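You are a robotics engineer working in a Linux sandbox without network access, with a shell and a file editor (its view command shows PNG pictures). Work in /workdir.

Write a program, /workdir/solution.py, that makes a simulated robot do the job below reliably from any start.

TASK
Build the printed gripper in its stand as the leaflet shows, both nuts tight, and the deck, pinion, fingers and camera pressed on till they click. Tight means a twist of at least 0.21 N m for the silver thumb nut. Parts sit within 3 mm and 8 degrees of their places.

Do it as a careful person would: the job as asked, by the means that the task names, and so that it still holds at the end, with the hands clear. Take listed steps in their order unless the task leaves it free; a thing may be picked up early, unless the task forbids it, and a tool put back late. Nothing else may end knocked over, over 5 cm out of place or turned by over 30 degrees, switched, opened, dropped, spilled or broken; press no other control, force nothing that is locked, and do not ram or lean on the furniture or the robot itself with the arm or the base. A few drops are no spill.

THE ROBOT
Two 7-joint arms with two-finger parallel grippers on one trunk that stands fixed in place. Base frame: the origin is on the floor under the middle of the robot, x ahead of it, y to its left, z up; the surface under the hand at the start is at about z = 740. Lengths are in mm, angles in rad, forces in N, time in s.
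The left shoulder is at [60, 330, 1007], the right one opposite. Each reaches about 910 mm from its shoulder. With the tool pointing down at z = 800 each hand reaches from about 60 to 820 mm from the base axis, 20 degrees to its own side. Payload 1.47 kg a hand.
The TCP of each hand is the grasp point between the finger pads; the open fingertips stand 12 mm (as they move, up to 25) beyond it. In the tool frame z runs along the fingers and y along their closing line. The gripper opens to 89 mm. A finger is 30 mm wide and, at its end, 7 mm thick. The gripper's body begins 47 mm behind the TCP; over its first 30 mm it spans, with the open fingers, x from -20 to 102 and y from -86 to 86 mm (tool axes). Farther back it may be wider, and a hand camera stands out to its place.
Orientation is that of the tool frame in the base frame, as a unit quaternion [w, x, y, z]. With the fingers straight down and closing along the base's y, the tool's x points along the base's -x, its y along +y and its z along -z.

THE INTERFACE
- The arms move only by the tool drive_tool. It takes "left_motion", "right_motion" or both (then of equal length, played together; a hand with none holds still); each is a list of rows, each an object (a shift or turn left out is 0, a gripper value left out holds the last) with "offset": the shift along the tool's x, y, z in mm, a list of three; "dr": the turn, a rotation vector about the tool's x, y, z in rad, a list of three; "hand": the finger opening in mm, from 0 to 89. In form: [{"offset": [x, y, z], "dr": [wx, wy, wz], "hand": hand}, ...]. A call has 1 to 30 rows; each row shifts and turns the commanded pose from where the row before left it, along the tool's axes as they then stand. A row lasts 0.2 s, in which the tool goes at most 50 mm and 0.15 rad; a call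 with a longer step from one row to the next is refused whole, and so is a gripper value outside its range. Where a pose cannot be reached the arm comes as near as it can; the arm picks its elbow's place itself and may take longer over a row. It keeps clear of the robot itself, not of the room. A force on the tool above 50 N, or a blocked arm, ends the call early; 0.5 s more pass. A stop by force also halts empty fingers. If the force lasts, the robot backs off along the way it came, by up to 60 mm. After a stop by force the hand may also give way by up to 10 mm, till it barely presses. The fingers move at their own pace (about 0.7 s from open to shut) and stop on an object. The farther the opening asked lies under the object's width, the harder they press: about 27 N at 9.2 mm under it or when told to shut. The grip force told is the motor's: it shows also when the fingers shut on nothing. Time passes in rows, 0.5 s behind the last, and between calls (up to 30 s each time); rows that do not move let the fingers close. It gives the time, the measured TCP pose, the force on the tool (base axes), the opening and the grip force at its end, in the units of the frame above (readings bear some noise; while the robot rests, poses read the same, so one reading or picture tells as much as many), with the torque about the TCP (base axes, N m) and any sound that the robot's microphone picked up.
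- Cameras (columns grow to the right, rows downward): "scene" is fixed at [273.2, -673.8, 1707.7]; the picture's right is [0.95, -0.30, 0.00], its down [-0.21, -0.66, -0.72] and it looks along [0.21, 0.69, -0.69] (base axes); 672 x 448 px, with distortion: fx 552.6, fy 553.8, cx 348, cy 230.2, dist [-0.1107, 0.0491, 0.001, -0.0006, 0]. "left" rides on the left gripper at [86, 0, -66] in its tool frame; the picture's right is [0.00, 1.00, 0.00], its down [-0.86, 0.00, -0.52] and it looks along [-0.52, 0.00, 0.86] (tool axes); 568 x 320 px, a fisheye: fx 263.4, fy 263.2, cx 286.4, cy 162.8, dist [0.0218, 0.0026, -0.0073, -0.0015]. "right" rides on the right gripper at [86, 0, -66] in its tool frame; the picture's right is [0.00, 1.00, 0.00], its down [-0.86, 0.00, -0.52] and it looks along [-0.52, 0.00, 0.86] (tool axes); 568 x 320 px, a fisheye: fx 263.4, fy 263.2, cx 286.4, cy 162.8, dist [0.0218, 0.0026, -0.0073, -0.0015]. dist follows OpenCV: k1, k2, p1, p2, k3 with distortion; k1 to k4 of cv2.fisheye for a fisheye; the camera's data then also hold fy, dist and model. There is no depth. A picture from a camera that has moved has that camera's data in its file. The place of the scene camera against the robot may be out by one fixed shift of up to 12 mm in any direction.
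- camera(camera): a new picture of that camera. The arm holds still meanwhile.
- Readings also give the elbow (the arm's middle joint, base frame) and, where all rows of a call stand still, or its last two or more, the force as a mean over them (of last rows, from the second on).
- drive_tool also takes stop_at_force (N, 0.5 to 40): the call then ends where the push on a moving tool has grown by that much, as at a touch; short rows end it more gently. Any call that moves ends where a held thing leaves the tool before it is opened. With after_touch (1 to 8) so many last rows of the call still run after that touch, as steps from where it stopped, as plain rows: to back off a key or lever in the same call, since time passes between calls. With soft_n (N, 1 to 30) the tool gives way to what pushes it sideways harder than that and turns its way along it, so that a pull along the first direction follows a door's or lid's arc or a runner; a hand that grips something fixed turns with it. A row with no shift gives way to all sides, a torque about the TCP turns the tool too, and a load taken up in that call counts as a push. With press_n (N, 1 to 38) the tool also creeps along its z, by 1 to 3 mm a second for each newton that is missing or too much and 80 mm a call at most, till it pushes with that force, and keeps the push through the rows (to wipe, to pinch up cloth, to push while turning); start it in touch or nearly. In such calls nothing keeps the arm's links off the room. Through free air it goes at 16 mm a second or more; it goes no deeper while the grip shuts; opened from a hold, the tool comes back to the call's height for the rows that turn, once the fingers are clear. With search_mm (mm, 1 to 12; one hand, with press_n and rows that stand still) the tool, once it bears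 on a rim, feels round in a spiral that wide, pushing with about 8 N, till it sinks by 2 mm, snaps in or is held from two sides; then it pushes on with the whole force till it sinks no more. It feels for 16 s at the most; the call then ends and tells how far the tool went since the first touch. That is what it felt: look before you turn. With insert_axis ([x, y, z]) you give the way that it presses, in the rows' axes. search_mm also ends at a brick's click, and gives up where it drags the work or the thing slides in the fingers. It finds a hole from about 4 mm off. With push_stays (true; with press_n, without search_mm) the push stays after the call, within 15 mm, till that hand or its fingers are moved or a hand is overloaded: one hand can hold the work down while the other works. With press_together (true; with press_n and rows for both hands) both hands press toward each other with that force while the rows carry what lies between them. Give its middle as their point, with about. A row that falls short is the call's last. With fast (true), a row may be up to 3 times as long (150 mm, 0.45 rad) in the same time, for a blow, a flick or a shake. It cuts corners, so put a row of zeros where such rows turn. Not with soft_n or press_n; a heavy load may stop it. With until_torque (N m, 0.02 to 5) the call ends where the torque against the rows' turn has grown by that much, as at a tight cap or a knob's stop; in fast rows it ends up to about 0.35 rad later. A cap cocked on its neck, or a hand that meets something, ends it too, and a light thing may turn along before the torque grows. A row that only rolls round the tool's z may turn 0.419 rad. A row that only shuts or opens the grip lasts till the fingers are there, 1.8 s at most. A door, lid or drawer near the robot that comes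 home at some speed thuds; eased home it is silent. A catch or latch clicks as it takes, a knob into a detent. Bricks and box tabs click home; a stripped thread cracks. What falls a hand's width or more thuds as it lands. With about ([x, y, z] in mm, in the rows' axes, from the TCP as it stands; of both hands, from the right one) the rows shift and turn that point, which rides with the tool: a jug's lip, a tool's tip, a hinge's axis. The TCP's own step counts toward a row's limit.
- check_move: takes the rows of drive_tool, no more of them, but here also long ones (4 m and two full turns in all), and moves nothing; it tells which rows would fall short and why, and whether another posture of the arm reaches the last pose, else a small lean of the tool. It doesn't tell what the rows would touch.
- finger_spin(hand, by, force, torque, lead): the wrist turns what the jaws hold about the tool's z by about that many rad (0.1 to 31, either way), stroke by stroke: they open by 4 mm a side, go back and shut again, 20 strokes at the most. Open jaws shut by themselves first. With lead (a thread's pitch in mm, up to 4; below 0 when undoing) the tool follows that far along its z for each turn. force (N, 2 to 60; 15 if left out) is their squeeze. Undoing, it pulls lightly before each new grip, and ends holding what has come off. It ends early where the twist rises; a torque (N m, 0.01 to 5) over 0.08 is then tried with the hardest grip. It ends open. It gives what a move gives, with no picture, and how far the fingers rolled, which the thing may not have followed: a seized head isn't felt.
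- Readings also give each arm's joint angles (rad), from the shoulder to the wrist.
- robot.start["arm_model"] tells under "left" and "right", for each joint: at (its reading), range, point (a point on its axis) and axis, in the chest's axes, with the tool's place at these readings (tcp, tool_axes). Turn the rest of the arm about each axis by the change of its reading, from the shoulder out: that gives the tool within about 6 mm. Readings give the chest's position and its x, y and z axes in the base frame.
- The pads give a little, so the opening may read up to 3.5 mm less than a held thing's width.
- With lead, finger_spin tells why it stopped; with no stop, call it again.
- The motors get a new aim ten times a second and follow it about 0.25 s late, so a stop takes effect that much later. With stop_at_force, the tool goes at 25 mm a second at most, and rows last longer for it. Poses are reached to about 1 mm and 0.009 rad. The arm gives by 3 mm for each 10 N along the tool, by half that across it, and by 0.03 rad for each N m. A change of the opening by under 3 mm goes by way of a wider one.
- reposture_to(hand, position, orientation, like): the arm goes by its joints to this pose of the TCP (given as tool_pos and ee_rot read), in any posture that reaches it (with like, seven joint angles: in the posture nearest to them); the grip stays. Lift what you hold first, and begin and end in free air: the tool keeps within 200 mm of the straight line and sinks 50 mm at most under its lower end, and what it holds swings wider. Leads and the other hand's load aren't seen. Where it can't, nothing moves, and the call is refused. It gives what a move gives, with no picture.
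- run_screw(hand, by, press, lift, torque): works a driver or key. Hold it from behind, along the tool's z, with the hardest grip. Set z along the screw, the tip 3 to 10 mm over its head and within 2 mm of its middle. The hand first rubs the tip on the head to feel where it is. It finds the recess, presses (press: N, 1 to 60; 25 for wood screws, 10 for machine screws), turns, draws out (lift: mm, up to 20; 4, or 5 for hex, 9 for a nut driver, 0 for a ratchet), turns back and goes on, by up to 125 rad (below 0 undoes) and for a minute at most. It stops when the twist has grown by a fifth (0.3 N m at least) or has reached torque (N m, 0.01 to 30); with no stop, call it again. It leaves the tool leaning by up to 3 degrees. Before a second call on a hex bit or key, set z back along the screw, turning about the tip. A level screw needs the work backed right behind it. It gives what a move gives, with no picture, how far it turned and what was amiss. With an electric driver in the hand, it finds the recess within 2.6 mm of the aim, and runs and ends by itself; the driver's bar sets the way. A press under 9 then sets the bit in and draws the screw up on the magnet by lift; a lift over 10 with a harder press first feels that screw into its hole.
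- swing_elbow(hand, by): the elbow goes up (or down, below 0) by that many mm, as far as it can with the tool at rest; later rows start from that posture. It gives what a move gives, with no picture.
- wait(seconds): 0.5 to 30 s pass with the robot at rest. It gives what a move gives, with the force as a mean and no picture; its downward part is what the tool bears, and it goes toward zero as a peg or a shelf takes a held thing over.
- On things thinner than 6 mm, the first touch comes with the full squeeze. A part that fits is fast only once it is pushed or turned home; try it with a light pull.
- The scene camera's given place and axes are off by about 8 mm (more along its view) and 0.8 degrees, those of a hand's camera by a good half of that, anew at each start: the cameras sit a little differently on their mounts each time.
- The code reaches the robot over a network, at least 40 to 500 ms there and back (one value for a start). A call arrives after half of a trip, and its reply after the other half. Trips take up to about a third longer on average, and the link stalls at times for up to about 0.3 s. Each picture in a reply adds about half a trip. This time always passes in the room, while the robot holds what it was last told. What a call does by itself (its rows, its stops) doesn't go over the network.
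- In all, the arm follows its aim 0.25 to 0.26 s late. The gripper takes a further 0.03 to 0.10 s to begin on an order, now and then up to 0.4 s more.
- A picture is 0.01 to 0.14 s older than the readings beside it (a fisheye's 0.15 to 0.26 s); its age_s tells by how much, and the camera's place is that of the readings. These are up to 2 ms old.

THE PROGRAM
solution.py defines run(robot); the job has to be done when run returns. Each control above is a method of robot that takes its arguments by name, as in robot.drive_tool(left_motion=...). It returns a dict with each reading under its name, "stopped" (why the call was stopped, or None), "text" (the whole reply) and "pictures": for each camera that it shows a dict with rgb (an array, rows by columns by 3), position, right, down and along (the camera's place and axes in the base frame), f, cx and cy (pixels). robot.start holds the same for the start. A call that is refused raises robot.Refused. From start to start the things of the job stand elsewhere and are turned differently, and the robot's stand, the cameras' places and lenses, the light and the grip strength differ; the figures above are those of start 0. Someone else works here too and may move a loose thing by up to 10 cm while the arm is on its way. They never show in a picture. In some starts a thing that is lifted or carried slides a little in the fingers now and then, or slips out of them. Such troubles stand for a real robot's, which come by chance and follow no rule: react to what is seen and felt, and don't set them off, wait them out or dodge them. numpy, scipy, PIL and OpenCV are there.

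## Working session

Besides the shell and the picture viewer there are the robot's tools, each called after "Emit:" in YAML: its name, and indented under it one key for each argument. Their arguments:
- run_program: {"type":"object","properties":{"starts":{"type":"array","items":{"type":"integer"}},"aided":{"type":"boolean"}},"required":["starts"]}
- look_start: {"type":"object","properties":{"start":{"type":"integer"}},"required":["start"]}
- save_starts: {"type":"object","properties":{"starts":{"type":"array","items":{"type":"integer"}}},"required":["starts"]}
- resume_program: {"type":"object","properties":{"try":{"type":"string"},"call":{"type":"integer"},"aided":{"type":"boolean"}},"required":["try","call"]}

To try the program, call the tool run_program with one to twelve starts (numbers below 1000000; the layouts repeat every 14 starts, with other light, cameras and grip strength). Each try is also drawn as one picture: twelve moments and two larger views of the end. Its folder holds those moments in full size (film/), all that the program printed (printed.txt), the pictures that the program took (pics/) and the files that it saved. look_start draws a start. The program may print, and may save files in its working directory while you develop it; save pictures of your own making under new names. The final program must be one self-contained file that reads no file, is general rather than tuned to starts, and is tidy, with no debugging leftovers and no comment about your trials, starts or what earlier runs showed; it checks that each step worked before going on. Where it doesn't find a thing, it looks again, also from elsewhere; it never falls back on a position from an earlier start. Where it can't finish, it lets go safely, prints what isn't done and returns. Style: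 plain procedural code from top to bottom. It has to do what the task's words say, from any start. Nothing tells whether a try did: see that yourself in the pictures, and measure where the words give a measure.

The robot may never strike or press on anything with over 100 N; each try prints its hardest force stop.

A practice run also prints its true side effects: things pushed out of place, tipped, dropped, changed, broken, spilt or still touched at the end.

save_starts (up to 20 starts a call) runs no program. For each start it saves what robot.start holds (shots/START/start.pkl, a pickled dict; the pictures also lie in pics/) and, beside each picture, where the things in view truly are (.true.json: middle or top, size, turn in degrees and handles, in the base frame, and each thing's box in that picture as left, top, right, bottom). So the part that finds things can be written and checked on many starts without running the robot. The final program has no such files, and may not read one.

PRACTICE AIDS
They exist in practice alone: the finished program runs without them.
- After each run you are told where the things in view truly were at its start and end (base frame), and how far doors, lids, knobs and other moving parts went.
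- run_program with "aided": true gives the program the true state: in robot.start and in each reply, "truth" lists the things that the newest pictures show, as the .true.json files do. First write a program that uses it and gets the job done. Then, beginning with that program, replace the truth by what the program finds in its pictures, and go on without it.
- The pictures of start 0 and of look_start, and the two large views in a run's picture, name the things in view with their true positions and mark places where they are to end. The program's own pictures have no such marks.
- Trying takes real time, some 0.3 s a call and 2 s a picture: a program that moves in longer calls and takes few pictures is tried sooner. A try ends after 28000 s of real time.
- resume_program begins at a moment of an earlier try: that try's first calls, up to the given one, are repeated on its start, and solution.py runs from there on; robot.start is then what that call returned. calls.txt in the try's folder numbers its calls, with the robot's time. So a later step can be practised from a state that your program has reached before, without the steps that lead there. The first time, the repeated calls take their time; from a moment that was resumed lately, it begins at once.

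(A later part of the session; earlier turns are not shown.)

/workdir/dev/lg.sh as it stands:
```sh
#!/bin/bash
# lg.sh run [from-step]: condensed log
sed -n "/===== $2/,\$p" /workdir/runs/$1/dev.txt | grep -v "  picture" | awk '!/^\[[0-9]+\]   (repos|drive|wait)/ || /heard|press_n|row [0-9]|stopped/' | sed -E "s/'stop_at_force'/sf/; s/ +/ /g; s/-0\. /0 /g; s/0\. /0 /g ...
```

```bash
cd /workdir; sed -n 436,545p runs/021_start0/dev.txt | cut -c1-260
```

```text
[467] seen_at [-0.7 -0.1 -0.3] 0.9
[467]    truth cover [ 0.2  0.3 70.6] yaw 0.0 tilt 0 [808.0, 813.0]
[467] CHECKPOINT cover cpu 163s 266 MB 02:00:18
[467] ===== right nut
[468]   drive l n=1  [605.8, 141.0, 871.6] F [0.3, -0.3, -0.4] M [0.02, 0.0, -0.02] w 39.9 0.0  
[469]   repos l n=0  [567.6, -13.0, 869.1] F [-0.4, -0.7, -0.3] M [0.02, -0.01, 0.02] w 39.9 0.1  
[470]   repos l n=0  [567.3, -13.9, 833.5] F [0.3, -0.6, -0.2] M [0.03, 0.0, -0.02] w 39.9 0.0  
[472]   picture 108:right nut
[472] inspect nut 0.64 [568. -14.] lean 0 moved 0.6
[473]   drive l n=1  [566.9, -14.9, 833.8] F [-0.7, 0.0, 0.1] M [0.0, 0.05, -0.02] w 39.9 0.0  
[474]   drive l n=15 {'stop_at_force': 8} [566.8, -14.8, 772.7] F [-0.2, 0.1, -0.6] M [0.0, -0.01, 0.0] w 39.9 0.1  
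[475]   drive l n=1  [566.8, -14.9, 773.0] F [-0.3, -0.7, 0.6] M [0.05, 0.0, -0.01] w 28.3 23.5  
[477]   picture 109:right nut
[478]   drive l n=7  [566.9, -14.4, 841.3] F [0.6, 0.7, -0.5] M [0.01, 0.01, -0.05] w 28.3 22.9  
[479]   repos l n=0  [606.7, 66.4, 884.2] F [0.4, -0.6, 0.2] M [0.01, 0.03, 0.0] w 28.3 23.1  
[481]   picture 110:right nut
[481] line_up [ 0.  -0.5 -0. ]
[482]   drive l n=7 {'stop_at_force': 5} [606.7, 66.3, 858.0] F [0.9, -0.1, 0.1] M [-0.03, 0.01, 0.01] w 28.3 23.6  
[483]   drive l n=17 {'stop_at_force': 5} [607.0, 65.5, 851.8] F [-0.9, 0.0, 0.3] M [-0.06, -0.02, 0.01] w 28.3 23.5 row 13: TOUCH 
[483] off [ 0.3 -0.9  5. ]
[484]   drive l n=2  [606.5, 66.3, 857.0] F [0.3, 0.5, -0.2] M [-0.02, -0.02, -0.03] w 28.3 22.9  
[485]   drive l n=1 {'stop_at_force': 5} [606.4, 66.2, 857.0] F [-0.6, -0.3, -0.4] M [-0.03, 0.0, -0.03] w 28.3 23.6  
[486]   drive l n=17 {'stop_at_force': 5} [607.1, 65.4, 851.8] F [-0.8, -0.1, -0.6] M [-0.05, -0.07, -0.01] w 28.3 23.7 row 13: TOUCH 
[486] off [ 0.4 -1.   5. ]
[487]   drive l n=2  [606.6, 66.1, 857.8] F [0.5, -0.3, -0.7] M [-0.02, -0.04, 0.03] w 28.3 23.8  
[488]   drive l n=1 {'stop_at_force': 5} [606.6, 66.1, 858.0] F [0.3, -0.3, -0.7] M [0.01, -0.01, 0.01] w 28.3 23.4  
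[489]   drive l n=17 {'stop_at_force': 5} [606.9, 65.7, 851.7] F [0.4, 0.9, 0.5] M [0.01, -0.05, -0.03] w 28.3 23.5 row 12: TOUCH 
[489] off [ 0.2 -0.7  4.9]
[490]   drive l n=1  [606.2, 66.8, 851.7] F [0.8, -0.3, 0.6] M [-0.02, -0.01, 0.01] w 34.7 0.1  
[491]   finge l n=0 {'by': 31, 'force': 15, 'torque': 0.3, 'lead': 1.0} [605.5, 66.7, 850.3] F [-0.5, 0.2, 0.3] M [0.0, 0.01, -0.01] w 41.4 0.1  fingers rolled=19.373 | strokes=7
[492]   finge l n=0 {'by': 31, 'force': 15, 'torque': 0.3, 'lead': 1.0} [604.8, 65.4, 848.5] F [0.1, 0.1, 0.3] M [0.02, -0.02, 0.03] w 41.4 0.0  fingers rolled=15.708 | strokes=6
[493]   finge l n=0 {'by': 31, 'force': 15, 'torque': 0.3, 'lead': 1.0} [605.0, 65.6, 848.1] F [-0.4, -0.2, 0.5] M [-0.02, -0.03, 0.0] w 41.4 0.1 the twist at the wrist rose to the torque asked for fingers rolled=2.566 | strokes=3
[494]   repos l n=0  [605.0, 65.7, 848.1] F [-0.1, -0.1, -0.5] M [-0.01, 0.0, 0.0] w 41.4 0.0  
[494] tighten True
[495]   drive l n=4  [604.5, 65.6, 878.2] F [0.3, -0.5, 0.1] M [0.0, -0.02, -0.01] w 41.4 0.1  
[497]   picture 111:right nut
[497] seen_at [0.  1.2 0. ] 0.49
[497]    truth nut [75.2 -0.6 84.6] yaw -53.0 tilt 0 [813.0, 836.0]
[497]    truth nut [29.1 77.4 10.6] yaw 72.0 tilt 0 [740.0, 763.0]
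[497] CHECKPOINT rightnut cpu 165s 266 MB 02:07:32
[497] ===== left nut
[498]   drive l n=1  [604.6, 65.6, 878.3] F [0.3, 0.1, -0.1] M [-0.04, 0.0, -0.01] w 39.8 0.1  
[499]   repos l n=0  [682.9, 112.7, 899.6] F [-0.3, 0.2, -0.2] M [-0.02, -0.02, -0.01] w 39.8 0.1  
[500]   repos l n=0  [683.1, 111.9, 835.0] F [-0.1, -0.4, -0.2] M [0.03, -0.05, 0.01] w 39.8 0.0  
[502]   picture 112:left nut
[502] inspect nut 0.65 [683. 113.] lean 0 moved 0.5
[503]   drive l n=1  [682.9, 112.2, 834.1] F [-0.3, -0.4, -0.1] M [-0.04, 0.01, -0.02] w 39.8 0.0  
[504]   drive l n=15 {'stop_at_force': 8} [682.8, 112.5, 773.4] F [0.7, -0.8, -0.9] M [0.03, 0.0, 0.0] w 39.8 0.0  
[505]   drive l n=1  [682.9, 112.4, 773.7] F [-0.9, -0.3, -0.3] M [0.02, 0.01, 0.0] w 27.7 24.3  
[507]   picture 113:left nut
[508]   drive l n=7  [682.1, 111.6, 842.4] F [-1.0, 0.5, -0.7] M [0.01, 0.02, -0.04] w 27.7 24.3  
[509]   repos l n=0  [604.5, 213.7, 884.7] F [0.0, 0.0, 0.0] M [-0.02, 0.0, 0.0] w 27.7 24.3  
[511]   picture 114:left nut
[511] line_up [-0.5  0.  -0.4]
[512]   drive l n=7 {'stop_at_force': 5} [605.2, 213.4, 858.8] F [-0.1, -0.5, -0.9] M [0.0, 0.04, 0.0] w 27.7 24.7  
[513]   drive l n=17 {'stop_at_force': 5} [605.2, 214.2, 852.9] F [0.4, -0.1, 1.7] M [0.01, -0.06, 0.01] w 27.7 24.3 row 11: TOUCH 
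[513] off [0.7 0.7 5.2]
[514]   drive l n=2  [605.0, 214.0, 858.9] F [-0.1, 0.0, -0.5] M [0.02, 0.02, 0.03] w 27.7 25.1  
[515]   drive l n=1 {'stop_at_force': 5} [604.9, 214.2, 858.7] F [0.9, 0.3, 0.3] M [0.02, 0.04, 0.02] w 27.7 24.3  
[516]   drive l n=17 {'stop_at_force': 5} [605.2, 214.5, 853.5] F [0.1, -0.5, 0.4] M [-0.04, -0.01, 0.0] w 27.7 24.5 row 11: TOUCH 
[516] off [0.5 0.9 5.8]
[517]   drive l n=2  [604.1, 213.1, 855.4] F [-0.3, -0.8, -4.6] M [0.21, -0.01, -0.01] w 27.7 24.6  
[518]   drive l n=1 {'stop_at_force': 5} [604.6, 213.4, 855.9] F [-1.2, -2.5, -5.6] M [0.11, 0.06, 0.0] w 27.7 24.6  
[519]   drive l n=17 {'stop_at_force': 5} [605.5, 214.4, 853.5] F [0.3, 1.5, 1.6] M [0.05, -0.04, -0.01] w 27.7 24.1 row 10: TOUCH 
[519] off [0.8 0.8 5.8]
[520]   drive l n=2  [605.1, 212.5, 856.0] F [-0.6, -1.4, -4.4] M [0.15, -0.02, -0.03] w 27.7 24.5  
[521]   drive l n=1 {'stop_at_force': 5} [605.1, 212.8, 856.2] F [0.1, -1.5, -6.0] M [0.12, 0.04, 0.0] w 27.7 24.0  
[522]   drive l n=17 {'stop_at_force': 5} [605.6, 214.4, 853.1] F [-0.1, 0.7, 0.5] M [-0.01, -0.04, 0.02] w 27.7 24.2 row 10: TOUCH 
[522] off [0.9 0.8 5.4]
[523]   drive l n=2  [604.1, 213.2, 856.9] F [1.0, -2.2, -4.9] M [0.17, -0.04, -0.02] w 27.7 24.3  
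[524]   repos l n=0  [603.9, 213.5, 884.7] F [0.4, 0.7, -4.7] M [0.29, -0.01, 0.02] w 28.1 24.0  
[526]   picture 115:left nut
[526] SLID nut [ 0.   0.3 -1.7  0.1  0.  -0. ]
[526] line_up [ 0.  0. -0.]
[527]   drive l n=7 {'stop_at_force': 5} [605.2, 215.0, 864.5] F [0.1, -0.3, -3.1] M [0.2, -0.06, 0.01] w 28.1 24.3 row 7: TOUCH 
[527] PRINT left nut: the left hand was stopped: stopped in row 7 (left hand): the force on the tool changed by as much as was asked; the commanded pose now lies on the row's line, as far along as the tool got
[527]   TRUTH [('nut', [602.0, 67.0, 830.0], 4), ('nut', [605.0, 215.0, 842.0], 4)]
[528]   repos l n=0  [605.2, 215.0, 864.5] F [-1.0, -0.3, -4.1] M [0.24, -0.06, 0.0] w 28.1 24.3  
[529]   drive l n=3  [605.4, 215.5, 889.4] F [-0.5, 0.5, -4.9] M [0.27, -0.03, -0.01] w 28.1 24.2  
[530]   repos l n=0  [430.5, 19.9, 845.0] F [0.3, -0.7, 4.0] M [0.05, 0.03, 0.03] w 27.6 24.1  
[532]   picture 116:left nut
[533]   drive l n=17 {'stop_at_force': 5} [430.2, 19.3, 844.3] F [-0.7, -0.4, 0.6] M [-0.06, 0.06, 0.05] w 27.2 23.6 row 3: TOUCH 
[533] PRINT left nut: something lies where the nut was to be set down
[533]   TRUTH [('nut', [322.0, 120.0, 817.0], 0), ('nut', [431.0, 19.0, 822.0], 0)]
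[534]   repos l n=0  [430.4, 19.8, 844.6] F [0.1, 0.2, -1.2] M [0.05, -0.1, 0.01] w 27.2 23.8  
[535]   drive l n=4  [430.4, 20.1, 874.6] F [0.2, 0.5, -2.6] M [-0.15, -0.12, -0.01] w 27.7 24.1  
[536]   repos l n=0  [610.7, -40.7, 843.4] F [-1.5, -0.5, 2.9] M [0.09, 0.09, 0.03] w 27.1 24.1  
[538]   picture 117:left nut
[539]   drive l n=17 {'stop_at_force': 5} [611.6, -41.1, 842.7] F [-0.3, -0.3, 1.9] M [-0.01, -0.05, 0.01] w 27.1 23.8 row 3: TOUCH 
[539] PRINT left nut: something lies where the nut was to be set down
[539]   TRUTH [('nut', [475.0, 16.0, 820.0], 2), ('nut', [612.0, -41.0, 821.0], 2)]
[540]   repos l n=0  [611.6, -41.2, 842.7] F [0.1, -0.5, 0.6] M [-0.06, -0.09, 0.0] w 27.1 23.7  
[541]   drive l n=4  [611.6, -41.1, 873.3] F [0.8, -1.0, -1.0] M [-0.08, -0.11, 0.02] w 27.1 24.1  
[542]   repos l n=0  [510.9, -119.2, 843.6] F [0.6, -0.3, 0.8] M [0.03, -0.05, 0.03] w 27.1 23.8  
[544]   picture 118:left nut
[544] SLID nut [ -1.2   0.3   0.8   0.  -15.8   0. ]
[545]   drive l n=17 {'stop_at_force': 5} [512.0, -120.1, 806.5] F [0.4, 0.8, 0.2] M [-0.03, -0.02, 0.01] w 27.1 23.3 row 12: TOUCH 
[545] PRINT left nut: something lies where the nut was to be set down
[545]   TRUTH [('nut', [571.0, -19.0, 861.0], 35), ('nut', [510.0, -120.0, 785.0], 5)]
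[546]   repos l n=0  [511.1, -120.6, 806.9] F [-0.1, 0.4, 0.2] M [0.01, -0.01, 0.0] w 27.1 23.2  
[547]   drive l n=4  [510.6, -120.6, 842.3] F [-0.4, -0.6, -0.5] M [-0.03, 0.0, 0.02] w 27.1 24.0  
[548]   repos l n=0  [434.5, -199.8, 842.6] F [0.4, -0.6, 0.6] M [-0.04, -0.04, -0.03] w 27.1 24.0  
[550]   picture 119:left nut
[551]   drive l n=17 {'stop_at_force': 5} [432.1, -201.0, 777.5] F [-0.2, -0.1, -0.4] M [0.03, 0.02, 0.0] w 27.1 23.8  
[552]   drive l n=12 {'stop_at_force': 3} [432.6, -201.2, 773.1] F [0.2, -0.5, 0.6] M [0.0, 0.01, -0.02] w 27.1 23.8 row 10: TOUCH 
[553]   drive l n=1  [431.4, -200.9, 773.2] F [-0.6, -0.2, -0.4] M [0.01, -0.02, 0.01] w 36.3 0.1  
[554]   drive l n=7  [431.0, -200.7, 837.5] F [-0.2, 0.6, -0.4] M [-0.01, -0.02, -0.02] w 36.3 0.1  
[555]   repos r n=0  [259.4, -370.8, 930.5] F [-0.4, -0.1, 0.3] M [-0.01, 0.03, -0.05] w 88.7 0.0  
[556]   drive r n=1  [259.4, -370.8, 930.5] F [-0.4, 0.5, 0.1] M [0.02, -0.02, 0.01] w 88.7 0.0  
[557]   drive l n=1  [431.1, -200.8, 837.6] F [0.4, -0.3, -0.3] M [0.0, 0.02, -0.02] w 88.7 0.0  
```

View /workdir/runs/021_start0/film.png

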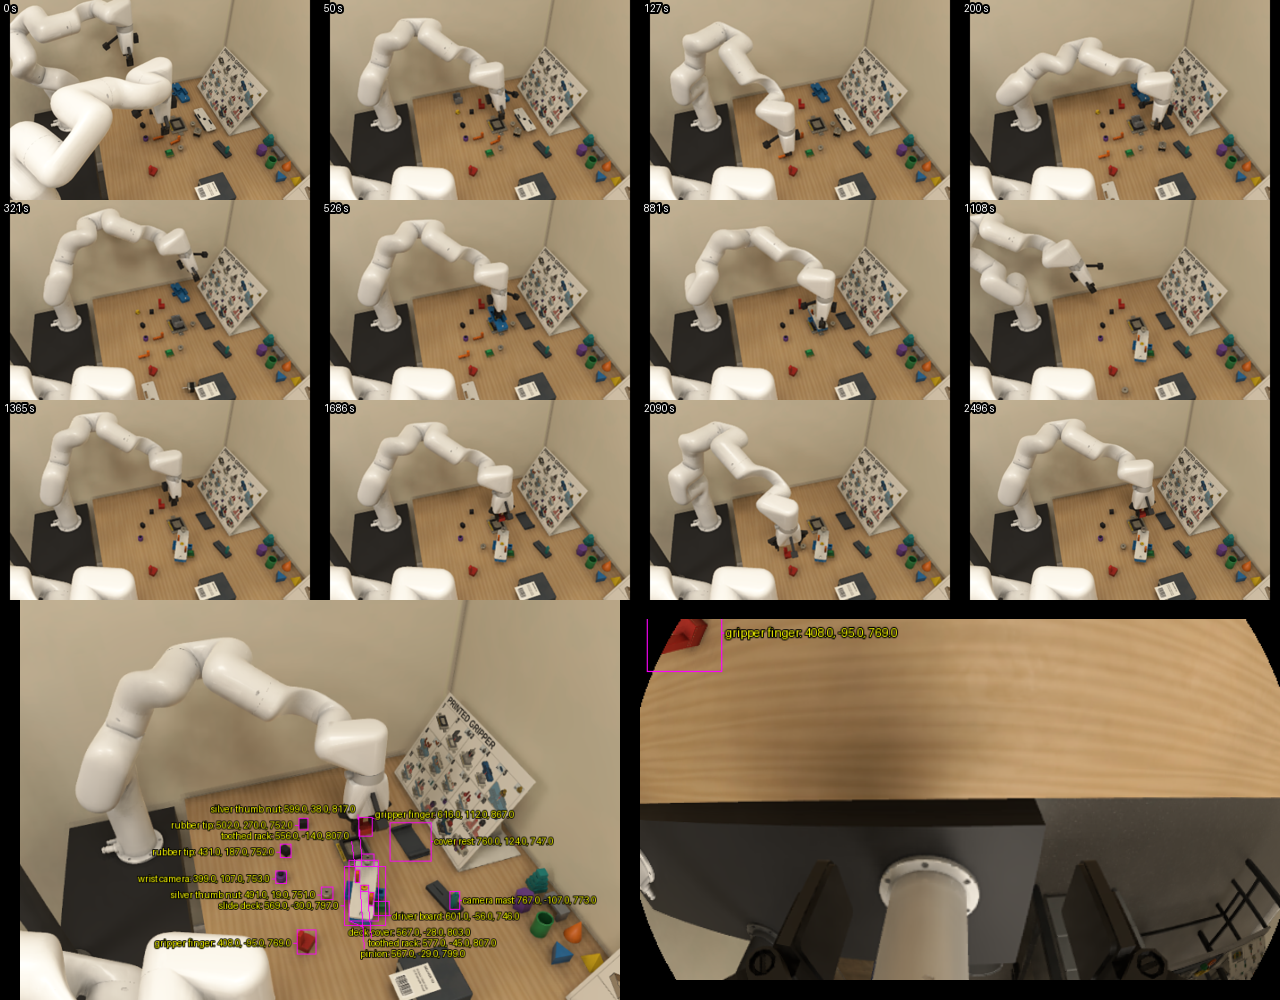

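```bash
cd /workdir; for r in runs/019* runs/020* runs/021*; do [ -f $r/dev.txt ] || continue; awk -v R=$(basename $r) '/=====/{on=($0~/nut/); name=$3} on && /\] off |finge|tighten|line_up|seen_at/{ l=$0; sub(/^\[[0-9]+\] +/,"",l); if (l~/finge/) { match(l,/rolled=[0-9.-]+/); l="spin " substr(l,RSTART+7,4) }; printf "%s %s | %s\n", R, name, l; if ($0~/ off /) {getline; if ($0~/drive l n=[2-9]/) {match($0,/F \[[^]]*\]/); print R, name, "| lift", substr($0,RSTART,RLENGTH)}} }' $r/dev.txt; done | awk '{k=$1" "$2; $1="";$2="";$3=""; if (k!=p) printf "\n%s:", k; p=k; gsub(/ +/," "); printf "%s;", $0}' | cut -c1-420
```

```text
020_start1 right: line_up [ 0. -0.1 0.2]; off [-0. -0.3 5.5]; spin 19.3; spin 15.7; spin 2.35; tighten True; seen_at [-0.1 1. 0. ] 0.36;
020_start1 left: line_up [ 0.8 -0.3 -0.3]; off [ 0.2 -0.2 5.7]; spin 19.1; spin 15.7; spin 3.21; tighten True; seen_at [ 0. -0.5 -0. ] 0.59;
020_start2 right: line_up [ 0. -1.2 0.3]; off [ 0.4 -0.1 5. ]; spin 19.3; spin 15.7; spin 3.03; tighten True; seen_at [-0.2 1.1 -0. ] 0.55;
020_start2 left: line_up [ 0.7 -0. -0.2]; off [0.4 0.4 5.7]; spin 19.0; spin 15.7; spin 3.75; tighten True; seen_at [ 0.3 -0.8 0. ] 0.73;
020_start4 right: line_up [ 0.1 -0.4 -0.1]; off [ 0.9 -0. 4.9]; lift F [-0.1, 0.6, -0.1]; off [ 0.2 -0.7 4.8]; lift F [-0.6, -0.9, -0.1]; off [ 0.2 -0.6 4.5]; spin 19.3; spin 15.7; spin 3.21; tighten True; seen_at [-0.1 -0.2 0. ] 0.72;
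020_start4 left: line_up [ 0.4 -0.1 -0.3]; off [0.3 0.2 5.4]; spin 19.1; spin 15.7; spin 3.21; tighten True; seen_at [-0.7 -0.7 -0. ] 0.61;
020_start5 right: line_up [ 0.3 0.2 -0.1]; off [ 0.2 -0.2 5.4]; spin 19.3; spin 15.7; spin 2.44; tighten True; seen_at [0.2 0.2 0. ] 0.7;
020_start5 left: line_up [ 0.2 -0.3 0.3]; off [ 0.3 -0.3 5.9]; spin 19.1; spin 18.8; spin 0.03; tighten True; seen_at [-0.7 -0.1 -0. ] 0.76;
020_start6 right: line_up [-0.4 0.6 0.1]; off [ 0.4 -0.6 4.9]; lift F [0.0, 0.1, -0.1]; off [ 0.1 -0.1 5.1]; spin 19.3; spin 15.7; spin 2.47; tighten True; seen_at [ 0.2 -0.8 -0. ] 0.43;
020_start6 left: line_up [ 0.6 -0.2 -0. ]; off [0.4 0.5 5.7]; spin 19.1; spin 15.7; spin 3.57; tighten True; seen_at [-0.5 0.6 0. ] 0.64;
021_start0 right: line_up [ 0. -0.5 -0. ]; off [ 0.3 -0.9 5. ]; lift F [0.3, 0.5, -0.2]; off [ 0.4 -1. 5. ]; lift F [0.5, -0.3, -0.7]; off [ 0.2 -0.7 4.9]; spin 19.3; spin 15.7; spin 2.56; tighten True; seen_at [0. 1.2 0. ] 0.49;
021_start0 left: line_up [-0.5 0. -0.4]; off [0.7 0.7 5.2]; lift F [-0.1, 0.0, -0.5]; off [0.5 0.9 5.8]; lift F [-0.3, -0.8, -4.6]; off [0.8 0.8 5.8]; lift F [-0.6, -1.4, -4.4]; off [0.9 0.8 5.4]; lift F [1.0, -2.2, -4.9]; line_up [ 0. 0. -0.]; spin 12s; line_up [ 0. -0. -0.]; off [ 0.2 -0. -4.1]; lift F [0.1, 0.3, -0.7]; off [ 0.1 0.2 -3. ]; lift F [0.4, -0.2, 0.3]; off [ 0.2 0.1 -2. ]; lift F [-0.8, -0.4, -0.5]; of
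021_start11 right: line_up [ 0.2 0.6 -0. ]; off [ 0.7 -0.6 5. ]; lift F [0.7, -0.1, -0.2]; off [ 1.2 -1. 4.7]; lift F [-0.5, 0.0, -0.2]; off [ 1.1 -0.4 4.8]; lift F [-0.6, 0.2, -1.0]; off [ 1. -0.2 5.3]; lift F [0.1, -0.7, -0.2]; line_up [-0.1 0.5 0.2]; off [ 0.3 -0.7 5.3]; lift F [0.0, 0.3, 0.5]; off [ 0.7 -0.5 5.7]; lift F [0.1, 0.2, 0.8]; off [ 0.8 -0.8 5.7]; lift F [-0.5, 0.1, -0.4]; off [ 0.3 -0.9 5.6]; lift F [
021_start11 left: line_up [ 0.9 0. -0.4]; off [0.3 0.1 5.3]; spin 19.0; spin 18.8; spin 0.73; tighten True; seen_at [-0.5 -0.6 -0. ] 0.67;
021_start12 right: line_up [ 0.7 -0.6 0.1]; off [-0.2 -0.9 5.8]; lift F [0.2, 0.1, -0.4]; off [ 0.2 -0.7 5.9]; lift F [1.1, -0.2, 0.6]; off [-0. -1. 5.5]; lift F [-0.1, 0.0, -0.2]; off [ 0.3 -0.9 5.9]; lift F [0.2, 0.8, -0.6]; line_up [ 0.3 -0.7 0.6]; off [ 0. -0.7 5.9]; lift F [0.1, -0.5, -1.1]; off [ 0.2 -0.6 6.1]; spin 19.3; spin 18.1; tighten True; seen_at [-0.5 1.2 0. ] 0.47;
021_start12 left: line_up [-0.3 -0.5 -0.5]; off [1. 0.1 5.4]; lift F [-0.8, 1.1, -1.4]; off [0.4 0.1 5.5]; spin 19.1; spin 18.8; spin 0.38; tighten True; seen_at [0. 0.6 0. ] 0.61;
021_start13 right: line_up [0.2 0.2 0.2]; off [ 0.4 -0.1 5.1]; spin 19.1; spin 15.7; spin 3.21; tighten True; seen_at [ 0.2 -1. -0. ] 0.69;
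021_start13 left: line_up [ 0.4 -0. -0.2]; off [-0.5 -0.1 5.4]; spin 19.0; spin 15.7; spin 3.75; tighten True; seen_at [-0.5 -0.1 0. ] 0.72;
021_start3 right: line_up [0.2 0.3 0. ]; spin 9s [; spin 16s; spin 18s; spin 21s; spin 14s; spin 16s;
021_start3 left: spin 21s; spin 23s;
021_start7 right: line_up [-0.2 0.5 0. ]; off [-0. -0. 5.4]; spin 19.3; spin 15.7; spin 2.44; tighten True; seen_at [ 0. -0.7 -0. ] 0.48;
021_start7 left: line_up [0.1 0.1 0. ]; off [0.9 0.2 5.2]; lift F [-0.4, -0.8, 0.8]; off [ 0.1 -0.3 5.6]; spin 19.1; spin 15.7; spin 3.21; tighten True; seen_at [-0.2 -0.3 0. ] 0.5;
021_start9 right: line_up [-0.3 -0.1 0. ]; off [ 0.4 -0.9 6. ]; lift F [0.4, 0.4, -0.7]; off [ 0.6 -0.7 6.1]; lift F [-1.1, -0.6, -0.5]; off [-0.1 -0.3 6. ]; spin 19.3; spin 18.0; tighten True; seen_at [ 0.5 0.6 -0. ] 0.26;
021_start9 left: line_up [-0.5 -0.4 -0.4]; off [ 1.1 -0.4 5.9]; lift F [-0.8, -0.3, 0.0]; off [ 0.6 -0.5 5.5]; lift F [-0.2, -0.1, -1.0]; off [ 0.5 -0.5 5.8]; lift F [0.1, -0.8, -0.5]; off [ 0.7 -0.5 5.8]; lift F [-0.3, -0.3, -1.4]; line_up [-0.2 -0.2 -0.2]; off [ 0.9 -0.4 5.9]; lift F [-1.2, 0.3, -1.1]; off [ 1. -0.2 5.9]; lift F [-0.2, -0.3, 0.3]; off [0.9 0.3 5.7]; lift F [-0.1, 0.0, -0.6]; off [1.4 0.4 5.3]; lift
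```

```bash
cd /workdir; dev/lg.sh 021_start3 "right nut" 330 | grep -v "found" | head -40; echo; echo ======8; dev/lg.sh 021_start8 "cover" 250 | grep -v found | head -24; echo ====10; dev/lg.sh 021_start10 "motor" 250 | head -24
```

```text
[468] ===== right nut
[473] inspect nut 0.6 [468. 180.] lean 0 moved 0.1
[482] line_up [0.2 0.3 0 ]
[483] DROP nut
[485] PRINT right nut: dropped on purpose
[485] TRUTH [('nut', [652.0, 30.0, 751.0], 180), ('nut', [664.0, -183.0, 751.0], 0)]
[529] study nut 3s 0.45 [ 664. -182. 752.] lean 0 TRUE [([652.0, 30.0, 751.0], 180), ([664.0, -183.0, 751.0], 0)]
[538] study nut 3s 0.56 [653. 32. 752.] lean 180 TRUE [([652.0, 30.0, 751.0], 180), ([664.0, -183.0, 751.0], 0)]
[538] plan_fetch nut 9s ('right', 'tilt', 60, 'w', np.float64(15.0), 'to', array([470., 31.]), 'lean', 90)
[543] inspect nut 0.73 [652. 30.] lean 180 moved 2.1
[569] study nut 5s 0.47 [472. 21. 754.] lean 90 TRUE [([472.0, 20.0, 754.0], 90), ([664.0, -183.0, 751.0], 0)]
[569] plan_fetch nut 5s ('left', 'tilt', 30, 'w', np.float64(27.2), 'to', array([470., 20.]), 'lean', 0)
[573] PRINT right nut: the nut is not as it was
[573] TRUTH [('nut', [472.0, 20.0, 754.0], 90), ('nut', [664.0, -183.0, 751.0], 0)]
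[617] study nut 3s 0.48 [ 664. -182. 752.] lean 0 TRUE [([472.0, 20.0, 754.0], 90), ([664.0, -183.0, 751.0], 0)]
[628] study nut 5s 0.46 [472. 21. 754.] lean 90 TRUE [([472.0, 20.0, 754.0], 90), ([664.0, -183.0, 751.0], 0)]
[628] plan_fetch nut 2s ('left', 'tilt', 30, 'w', np.float64(27.2), 'to', array([470., 20.]), 'lean', 0)
[632] PRINT right nut: the nut is not as it was
[632] TRUTH [('nut', [472.0, 20.0, 754.0], 90), ('nut', [664.0, -183.0, 751.0], 0)]
[676] study nut 4s 0.46 [ 664. -182. 752.] lean 0 TRUE [([472.0, 20.0, 754.0], 90), ([664.0, -183.0, 751.0], 0)]
[687] study nut 6s 0.47 [472. 21. 754.] lean 90 TRUE [([472.0, 20.0, 754.0], 90), ([664.0, -183.0, 751.0], 0)]
[687] plan_fetch nut 2s ('left', 'tilt', 30, 'w', np.float64(27.2), 'to', array([470., 20.]), 'lean', 0)
[691] PRINT right nut: the nut is not as it was
[691] TRUTH [('nut', [472.0, 20.0, 754.0], 90), ('nut', [664.0, -183.0, 751.0], 0)]
[735] study nut 3s 0.48 [ 664. -182. 752.] lean 0 TRUE [([472.0, 20.0, 754.0], 90), ([664.0, -183.0, 751.0], 0)]
[746] study nut 4s 0.48 [472. 22. 754.] lean 90 TRUE [([472.0, 20.0, 754.0], 90), ([664.0, -183.0, 751.0], 0)]
[746] plan_fetch nut 1s ('left', 'tilt', 30, 'w', np.float64(27.2), 'to', array([470., 20.]), 'lean', 0)
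[750] PRINT right nut: the nut is not as it was
[750] TRUTH [('nut', [472.0, 20.0, 754.0], 90), ('nut', [664.0, -183.0, 751.0], 0)]
[794] study nut 3s 0.49 [ 664. -182. 752.] lean 0 TRUE [([472.0, 20.0, 754.0], 90), ([664.0, -183.0, 751.0], 0)]
[805] study nut 5s 0.47 [472. 21. 754.] lean 90 TRUE [([472.0, 20.0, 754.0], 90), ([664.0, -183.0, 751.0], 0)]
[805] plan_fetch nut 2s ('left', 'tilt', 30, 'w', np.float64(27.2), 'to', array([470., 20.]), 'lean', 0)
[809] PRINT right nut: the nut is not as it was
[809] TRUTH [('nut', [472.0, 20.0, 754.0], 90), ('nut', [664.0, -183.0, 751.0], 0)]
[853] study nut 2s 0.48 [ 664. -182. 752.] lean 0 TRUE [([472.0, 20.0, 754.0], 90), ([664.0, -183.0, 751.0], 0)]
[864] study nut 5s 0.45 [472. 21. 754.] lean 90 TRUE [([472.0, 20.0, 754.0], 90), ([664.0, -183.0, 751.0], 0)]
[864] plan_fetch nut 1s ('left', 'tilt', 30, 'w', np.float64(27.2), 'to', array([470., 20.]), 'lean', 0)
[868] PRINT right nut: the nut is not as it was
[868] TRUTH [('nut', [472.0, 20.0, 754.0], 90), ('nut', [664.0, -183.0, 751.0], 0)]
[868] PRINT FAILED the right nut could not be put in

======8
[296] ===== cover
[300] inspect cover 0.75 [370 -39.] lean 0 moved 1.5
[309] line_up [-0.6 0.3 0 ]
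[310] DROP cover
[312] PRINT cover: dropped on purpose
[312] TRUTH [('cover', [599.0, 239.0, 835.0], 21)]
[366] find_fallen 46s [] TRUE [([599.0, 239.0, 835.0], 21)]
[366] PRINT cover: no cover was seen
[366] TRUTH [('cover', [599.0, 239.0, 835.0], 21)]
[420] find_fallen 40s [] TRUE [([599.0, 239.0, 835.0], 21)]
[420] PRINT cover: no cover was seen
[420] TRUTH [('cover', [599.0, 239.0, 835.0], 21)]
[474] find_fallen 50s [] TRUE [([599.0, 239.0, 835.0], 21)]
[474] PRINT cover: no cover was seen
[474] TRUTH [('cover', [599.0, 239.0, 835.0], 21)]
[528] find_fallen 52s [] TRUE [([599.0, 239.0, 835.0], 21)]
[528] PRINT cover: no cover was seen
[528] TRUTH [('cover', [599.0, 239.0, 835.0], 21)]
[582] find_fallen 52s [] TRUE [([599.0, 239.0, 835.0], 21)]
[582] PRINT cover: no cover was seen
[582] TRUTH [('cover', [599.0, 239.0, 835.0], 21)]
[636] find_fallen 80s [] TRUE [([599.0, 239.0, 835.0], 21)]
[636] PRINT cover: no cover was seen
[636] TRUTH [('cover', [599.0, 239.0, 835.0], 21)]
====10
[69] ===== motor
[73] inspect motor 0.68 [653. 351.] lean 0 moved 1.0
[82] line_up [0.3 0 0.1]
[83] DROP motor
[85] PRINT motor: dropped on purpose
[85] TRUTH [('motor', [604.0, 240.0, 785.0], 10)]
[120] found 28s [('deck', [751.0, 431.0], 0, 0.81), ('cover', [751.0, 201.0], 0, 0.73), ('pinion', [554.0, 538.0], 0, 0.71), ('finger', [773.0, 60.0], 0, 0.71), ('tip', [390.0, 126.0], 0, 0.67), ('tip', [625.0, 19.0], 0, 0.66), ('rack', [506.0, 225.0
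[122] PRINT motor: no camera gets a close look
[122] TRUTH [('motor', [604.0, 240.0, 785.0], 10)]
[157] found 36s [('deck', [751.0, 431.0], 0, 0.72), ('camera', [549.0, 149.0], 0, 0.7), ('pinion', [554.0, 538.0], 0, 0.69), ('rack', [506.0, 225.0], 0, 0.67), ('tip', [390.0, 126.0], 0, 0.67), ('cover', [749.0, 200.0], 0, 0.59), ('mast', [686.0, -54
[159] PRINT motor: no camera gets a close look
[159] TRUTH [('motor', [604.0, 240.0, 785.0], 10)]
[194] found 39s [('deck', [751.0, 431.0], 0, 0.83), ('cover', [751.0, 201.0], 0, 0.76), ('pinion', [554.0, 538.0], 0, 0.73), ('finger', [773.0, 60.0], 0, 0.72), ('tip', [625.0, 19.0], 0, 0.68), ('tip', [390.0, 126.0], 0, 0.67), ('rack', [506.0, 225.0
[196] PRINT motor: no camera gets a close look
[196] TRUTH [('motor', [604.0, 240.0, 785.0], 10)]
[231] found 39s [('deck', [751.0, 431.0], 0, 0.73), ('pinion', [554.0, 538.0], 0, 0.72), ('rack', [506.0, 225.0], 0, 0.69), ('camera', [549.0, 149.0], 0, 0.68), ('tip', [390.0, 126.0], 0, 0.66), ('mast', [685.0, -54.0], 0, 0.58), ('cover', [750.0, 20
[233] PRINT motor: no camera gets a close look
[233] TRUTH [('motor', [604.0, 240.0, 785.0], 10)]
[268] found 38s [('deck', [751.0, 431.0], 0, 0.81), ('cover', [751.0, 201.0], 0, 0.76), ('finger', [773.0, 60.0], 0, 0.73), ('pinion', [554.0, 538.0], 0, 0.71), ('tip', [625.0, 18.0], 0, 0.69), ('tip', [390.0, 126.0], 0, 0.68), ('rack', [506.0, 225.0
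[278] study nut 3s 0.54 [562. 25. 752.] lean 0 TRUE [([562.0, 24.0, 751.0], 0), ([803.0, -42.0, 751.0], 0)]
[297] find_fallen 17s [] TRUE [([604.0, 240.0, 785.0], 10)]
[297] PRINT motor: no motor was seen
[297] TRUTH [('motor', [604.0, 240.0, 785.0], 10)]
[332] found 40s [('deck', [751.0, 431.0], 0, 0.72), ('tip', [390.0, 126.0], 0, 0.71), ('rack', [506.0, 225.0], 0, 0.68), ('pinion', [554.0, 538.0], 0, 0.68), ('camera', [549.0, 149.0], 0, 0.66), ('mast', [686.0, -54.0], 0, 0.57), ('cover', [750.0, 20
```

```bash
cd /workdir; for r in runs/019* runs/020* runs/021*; do [ -f $r/dev.txt ] && { echo -n "$(basename $r) "; grep "truth board" $r/dev.txt; }; done; echo; dev/lg.sh 021_start9 board | head -30;  dev/lg.sh 021_start13 board | head -30; dev/lg.sh 021_start7 board | head -20
```

```text
019_start3 020_start0 020_start1 [525]    truth board [-1.2 36.8 72.8] yaw 1.0 tilt 0 [793.0, 833.0]
020_start10 020_start11 020_start12 020_start13 020_start2 020_start4 020_start5 020_start6 [412]    truth board [ 1.3 35.8 72.7] yaw 0.0 tilt 3 [793.0, 833.0]
020_start8 020_start9 021_start0 021_start10 021_start11 [492]    truth board [-0.1 36.  72.8] yaw 0.0 tilt 1 [793.0, 833.0]
021_start12 [599]    truth board [ 0.3 36.  72.7] yaw -0.0 tilt 3 [793.0, 833.0]
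021_start13 [440]    truth board [ 1.  36.5 72.6] yaw 0.0 tilt 4 [793.0, 833.0]
021_start3 021_start7 [962]    truth board [ 1.8 37.3 72.8] yaw 0.0 tilt 2 [793.0, 833.0]
021_start8 021_start9 [977]    truth board [ 1.8 37.2 72.8] yaw -0.0 tilt 1 [793.0, 833.0]

[936] ===== board
[941] inspect board 0.75 [473. -11.] lean 90 moved 0.7
[949] LOST reposture_to reposture_to was refused: it found no way there; nothing moved None [330.1, 288.4, 999.0] [474.3, -10.8, 900.7] 2095.3
[969] line_up [ 0.4 -0.2 -0.3]
[971] drive l n=23 {sf: 5} [652.2, 139.6, 842.6] F [-2.1, 0.3, 1.3] M [0.03, 0.07, -0.01] w 35.8 24.2 row 21: TOUCH 
[971] off [0 -0.6 1.1]
[972] drive l n=7 {'press_n': 10, 'soft_n': 2} [654.9, 139.8, 841.0] F [-0.3, 0.4, 8.8] M [0.09, 0.18, -0.19] w 35.8 24.4 
[973] off [ 2.6 -0.2 -0.2]
[977] seen_at [ 0.8 0.5 -0.4] 0.89
[977] truth board [ 1.8 37.2 72.8] yaw -0.0 tilt 1 [793.0, 833.0]
[977] CHECKPOINT board cpu 417s 262 MB 02:36:28
[977] ===== mast
[977] plan_fetch mast 1s ('right', 'tilt', 15, 'w', 12, 'to', array([470., 20.]), 'lean', 0)
[983] inspect mast 0.7 [ 754. -121.] lean 0 moved 0.4
[983] plan_fetch mast 1s ('right', 'tilt', 15, 'w', 12, 'to', array([470., 20.]), 'lean', 0)
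[987] inspect mast 0.68 [ 755. -121.] lean 0 moved 0.5
[996] SLID mast [-3.9 0.1 2.5 -0.1 -0.3 0.1]
[998] drive r n=12 {sf: 3} [462.0, 20.1, 793.3] F [0.1, 0.7, 1.0] M [0.01, -0.01, 0.02] w 12.0 26.0 row 12 (right hand): TOUCH 
[1005] inspect mast 0.72 [465. 21.] lean 0 moved 4.6
[1012] LOST reposture_to the mast slipped out of the fingers None [459.4, 20.3, 869.8] [259.8, -370.1, 930.2] 2209.9
[1012] PRINT mast: the mast slipped out of the fingers
[1012] TRUTH [('mast', [461.0, 39.0, 776.0], 38)]
[1047] found 7s [('camera', [687.0, 157.0], 0, 0.71), ('block', [748.0, -90.0], 0, 0.75), ('mast', [467.0, 45.0], 90, 0.76)] missing []
[1058] study mast 3s 0.69 [465. 74. 746.] lean 90 TRUE [([465.0, 73.0, 746.0], 90)]
[1058] plan_fetch mast 2s ('left', 'tilt', 30, 'w', np.float64(12.0), 'to', array([470., 20.]), 'lean', 0)
[1063] inspect mast 0.6 [468. 46.] lean 90 moved 1.7
[1076] drive l n=12 {sf: 3} [468.9, -5.9, 773.6] F [-0.2, 0.7, 0.2] M [0.04, -0.01, -0.02] w 12.3 26.2 row 8: TOUCH 
[1089] study mast 3s 0.75 [469. 19. 770.] lean 0 TRUE [([469.0, 19.0, 769.0], 0)]
[1093] inspect mast 0.75 [469. 19.] lean 0 moved 0.3
[1102] line_up [-0.2 0.2 -0.3]
[373] ===== board
[373] plan_fetch board 0s ('right', 'tilt', 15, 'w', 36, 'to', array([507., 10.]), 'lean', 90)
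[378] inspect board 0.7 [755. -82.] lean 90 moved 7.6
[389] drive r n=12 {sf: 3} [482.8, 23.8, 770.5] F [-0.2, -0.4, 0.8] M [0.03, -0.01, 0.05] w 36.5 25.8 row 8 (right hand): TOUCH 
[395] inspect board 0.78 [506. 6.] lean 90 moved 4.1
[422] line_up [-0.3 0 0 ]
[424] drive l n=23 {sf: 5} [702.5, 188.8, 851.9] F [-0.7, 0.2, 0.0] M [0.0, 0.02, -0.01] w 36.1 23.6 row 12: TOUCH 
[424] off [0 -0.8 10.3]
[425] drive l n=7 {'press_n': 10, 'soft_n': 2} [705.4, 189.0, 850.3] F [2.3, -0.5, 9.7] M [-0.18, -0.06, 0.01] w 36.1 24.3 
[426] off [ 3.2 -0.9 9.1]
[429] drive l n=23 {sf: 5} [702.7, 190.0, 852.4] F [0.4, 0.4, 0.9] M [0.02, 0.03, 0.01] w 36.1 24.2 row 13: TOUCH 
[429] off [ 0.6 0.3 10.7]
[430] drive l n=7 {'press_n': 10, 'soft_n': 2} [705.4, 190.3, 850.7] F [2.8, -0.6, 9.9] M [0.06, -0.05, 0.02] w 36.1 24.4 
[431] off [2.3 0.3 7.4]
[432] drive l n=7 {'press_n': 10, 'soft_n': 2} [707.0, 190.1, 842.5] F [-0.6, 0.4, 8.2] M [0.02, 0.27, 0.01] w 36.1 24.0 
[433] off [4.9 0.2 1. ]
[436] drive l n=23 {sf: 5} [702.1, 190.0, 842.0] F [-1.5, -0.2, 2.2] M [0.04, 0.1, -0.01] w 36.1 23.8 row 23: TOUCH 
[436] off [0.1 0.2 0.3]
[440] seen_at [ 0 -0.5 0.1] 0.33
[440] truth board [ 1. 36.5 72.6] yaw 0.0 tilt 4 [793.0, 833.0]
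[440] CHECKPOINT board cpu 72s 246 MB 02:10:36
[440] ===== mast
[444] inspect mast 0.82 [710 34.] lean 0 moved 0.5
[454] line_up [-0.1 0 0 ]
[456] drive l n=23 {sf: 5} [610.3, 190.8, 865.2] F [-0.4, -0.7, -0.9] M [0.01, 0.02, 0.02] w 11.9 25.5 row 11: TOUCH 
[456] off [-0.2 -0.4 10.7]
[457] drive l n=7 {'press_n': 10, 'soft_n': 2} [608.4, 191.2, 857.1] F [2.9, 0.4, -1.2] M [-0.03, -0.18, 0.02] w 11.9 25.1 
[458] off [-1.4 -0.3 3. ]
[459] drive l n=7 {'press_n': 10, 'soft_n': 2} [608.6, 190.6, 853.5] F [0.4, 1.0, 8.4] M [-0.01, -0.08, 0.0] w 11.9 25.1 
[460] off [-0.8 -0.6 -0.5]
[922] ===== board
[927] inspect board 0.77 [ 537. -187.] lean 90 moved 1.5
[954] line_up [0.2 0.1 0.1]
[956] drive l n=23 {sf: 5} [653.2, 138.8, 842.4] F [-2.6, 1.7, 2.8] M [0.06, 0.1, -0.04] w 36.0 24.3 row 21: TOUCH 
[956] off [ 0.3 -0.7 1.2]
[957] drive l n=7 {'press_n': 10, 'soft_n': 2} [655.8, 138.9, 840.9] F [1.1, 1.3, 9.4] M [0.05, 0.14, 0.03] w 36.0 24.5 
[958] off [ 2.4 -0.6 0 ]
[962] seen_at [-0.1 0.1 1.4] 0.62
[962] truth board [ 1.8 37.3 72.8] yaw 0.0 tilt 2 [793.0, 833.0]
[962] CHECKPOINT board cpu 759s 266 MB 02:41:12
[962] ===== mast
[962] plan_fetch mast 1s ('right', 'tilt', 15, 'w', 12, 'to', array([470., 20.]), 'lean', 0)
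[968] inspect mast 0.8 [ 758. -163.] lean 0 moved 1.0
[979] drive r n=12 {sf: 3} [468.5, 22.8, 791.3] F [-0.5, -0.3, 0.8] M [0.04, 0.04, 0.04] w 11.9 25.9 row 11 (right hand): TOUCH 
[986] inspect mast 0.7 [469. 22.] lean 0 moved 2.2
[995] line_up [ 0.2 -0.6 0.3]
[997] drive l n=23 {sf: 5} [560.9, 140.2, 864.5] F [-0.6, 0.9, 0.5] M [0.01, 0.04, 0.04] w 11.7 24.5 row 10: TOUCH 
[997] off [ 0.3 -0.1 10.3]
[998] drive l n=7 {'press_n': 10, 'soft_n': 2} [559.3, 140.8, 857.1] F [1.9, -0.1, 0.3] M [-0.03, -0.11, 0.01] w 11.7 25.5 
[999] off [-0.9 0.3 2.8]
```

```bash
cd /workdir; for r in runs/020* runs/021*; do [ -f $r/dev.txt ] && grep -B3 -A2 "LOST.*slipped" $r/dev.txt | grep -v PRINT | grep -v picture | cut -c1-190 | sed "s/^/$(basename $r | sed s/_start/./) /" ; done
```

```text
020.5 [437]   drive r n=8  [691.5, -134.3, 839.3] F [-0.1, 0.3, -0.2] M [-0.01, 0.03, 0.0] w 23.3 26.0  
020.5 [438]   repos r n=0  [489.3, 20.2, 839.1] F [-0.4, -0.2, 0.3] M [-0.01, -0.01, 0.0] w 23.3 25.9  
020.5 [441] LOST drive_tool the tip slipped out of the fingers None [329.9, 291.1, 999.1] [489.7, 20.8, 786.8] 1425.0
020.5 [441]   TRUTH [('tip', [604.0, 120.0, 868.0], 2), ('tip', [490.0, 20.0, 823.0], 1)]
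021.12 [80]   drive l n=12 {'stop_at_force': 8} [501.1, 310.2, 783.3] F [0.3, 0.2, 0.5] M [0.01, 0.02, 0.02] w 68.0 0.1  
021.12 [81]   drive l n=1  [501.5, 310.3, 783.5] F [0.0, 0.5, 0.7] M [-0.05, -0.01, 0.02] w 56.1 24.8  
021.12 [84] LOST drive_tool the case slipped out of the fingers None [501.4, 310.8, 845.2] [259.7, -370.4, 930.0] 156.4
021.12 [84]   TRUTH [('case', [502.0, 310.0, 764.0], 0)]
021.12 --
021.12 [177]   drive l n=1  [712.1, 371.7, 765.5] F [-1.0, -0.1, 0.1] M [0.12, -0.03, 0.04] w 22.0 25.9  
021.12 [180]   drive l n=7  [711.5, 371.3, 834.6] F [-0.5, 0.1, -1.7] M [-0.01, 0.03, -0.02] w 22.0 25.9  
021.12 [181] LOST reposture_to the deck slipped out of the fingers None [440.7, 345.0, 867.8] [258.2, -369.4, 931.2] 333.9
021.12 [181]   TRUTH [('deck', [754.0, 376.0, 824.0], 0)]
021.3 [64]   drive l n=1  [781.1, 119.9, 773.9] F [0.2, 0.3, 1.8] M [-0.01, 0.01, 0.01] w 54.2 25.9  
021.3 [67]   drive l n=7  [782.0, 120.5, 838.1] F [0.1, -0.4, -0.2] M [-0.02, 0.01, -0.02] w 54.2 25.4  
021.3 [68] LOST reposture_to the cover slipped out of the fingers None [367.9, -115.1, 835.4] [260.0, -370.4, 930.0] 126.4
021.3 [68]   TRUTH [('case', [478.0, -11.0, 764.0], 0)]
021.3 --
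021.3 [159]   drive l n=16 {'stop_at_force': 8} [720.2, 294.8, 764.0] F [-0.5, 0.6, 0.2] M [0.01, 0.05, 0.0] w 66.3 0.1  
021.3 [160]   drive l n=1  [720.2, 294.8, 764.3] F [0.0, -0.1, 0.8] M [-0.03, -0.04, 0.05] w 54.0 25.9  
021.3 [163] LOST drive_tool the deck slipped out of the fingers None [719.4, 295.1, 823.0] [259.9, -370.7, 930.4] 283.4
021.3 [163]   TRUTH [('deck', [733.0, 333.0, 755.0], 0)]
021.3 --
021.3 [379]   drive l n=1  [516.5, 368.8, 779.8] F [0.1, -0.3, 0.4] M [0.0, 0.01, 0.01] w 8.8 28.3  
021.3 [382]   drive l n=7  [515.2, 370.4, 847.7] F [0.1, -0.9, 0.2] M [-0.04, 0.02, -0.04] w 8.1 27.7  
021.3 [383] LOST reposture_to the rack slipped out of the fingers None [582.7, 198.7, 875.4] [260.3, -370.6, 930.3] 662.5
021.3 [383]   TRUTH [('rack', [502.0, 387.0, 827.0], 0), ('rack', [622.0, 130.0, 815.0], 0)]
021.9 [245]   drive l n=16 {'stop_at_force': 8} [374.1, -163.2, 765.1] F [0.3, -0.3, -0.2] M [-0.03, -0.04, 0.02] w 65.5 0.1  
021.9 [246]   drive l n=1  [373.7, -162.8, 765.1] F [0.2, -0.5, 0.8] M [-0.03, 0.0, 0.01] w 53.9 27.7  
021.9 [249] LOST drive_tool the deck slipped out of the fingers None [373.9, -163.8, 832.6] [260.1, -369.9, 929.9] 467.4
021.9 [249]   TRUTH [('deck', [371.0, -122.0, 755.0], 0)]
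021.9 --
021.9 [524]   drive l n=1  [409.1, 60.4, 768.8] F [0.0, -0.1, -0.2] M [0.03, 0.01, -0.01] w 35.3 25.2  
021.9 [527]   drive l n=8  [408.6, 61.1, 838.8] F [-0.8, -0.2, -0.3] M [0.02, -0.02, 0.02] w 35.3 25.2  
021.9 [528] LOST reposture_to the finger slipped out of the fingers None [591.3, 162.8, 937.3] [259.9, -370.2, 929.8] 1239.5
021.9 [528]   TRUTH [('finger', [408.0, 61.0, 839.0], 0), ('finger', [614.0, 112.0, 847.0], 1)]
021.9 --
021.9 [1008]   drive l n=1  [458.8, 19.6, 800.7] F [1.0, 0.0, 0.4] M [-0.02, 0.01, 0.01] w 12.0 25.3  
021.9 [1011]   drive l n=8  [459.3, 20.2, 869.9] F [-0.5, -0.7, 0.8] M [0.0, 0.01, 0.02] w 11.6 0.0  
021.9 [1012] LOST reposture_to the mast slipped out of the fingers None [459.4, 20.3, 869.8] [259.8, -370.1, 930.2] 2209.9
021.9 [1012]   TRUTH [('mast', [461.0, 39.0, 776.0], 38)]
```

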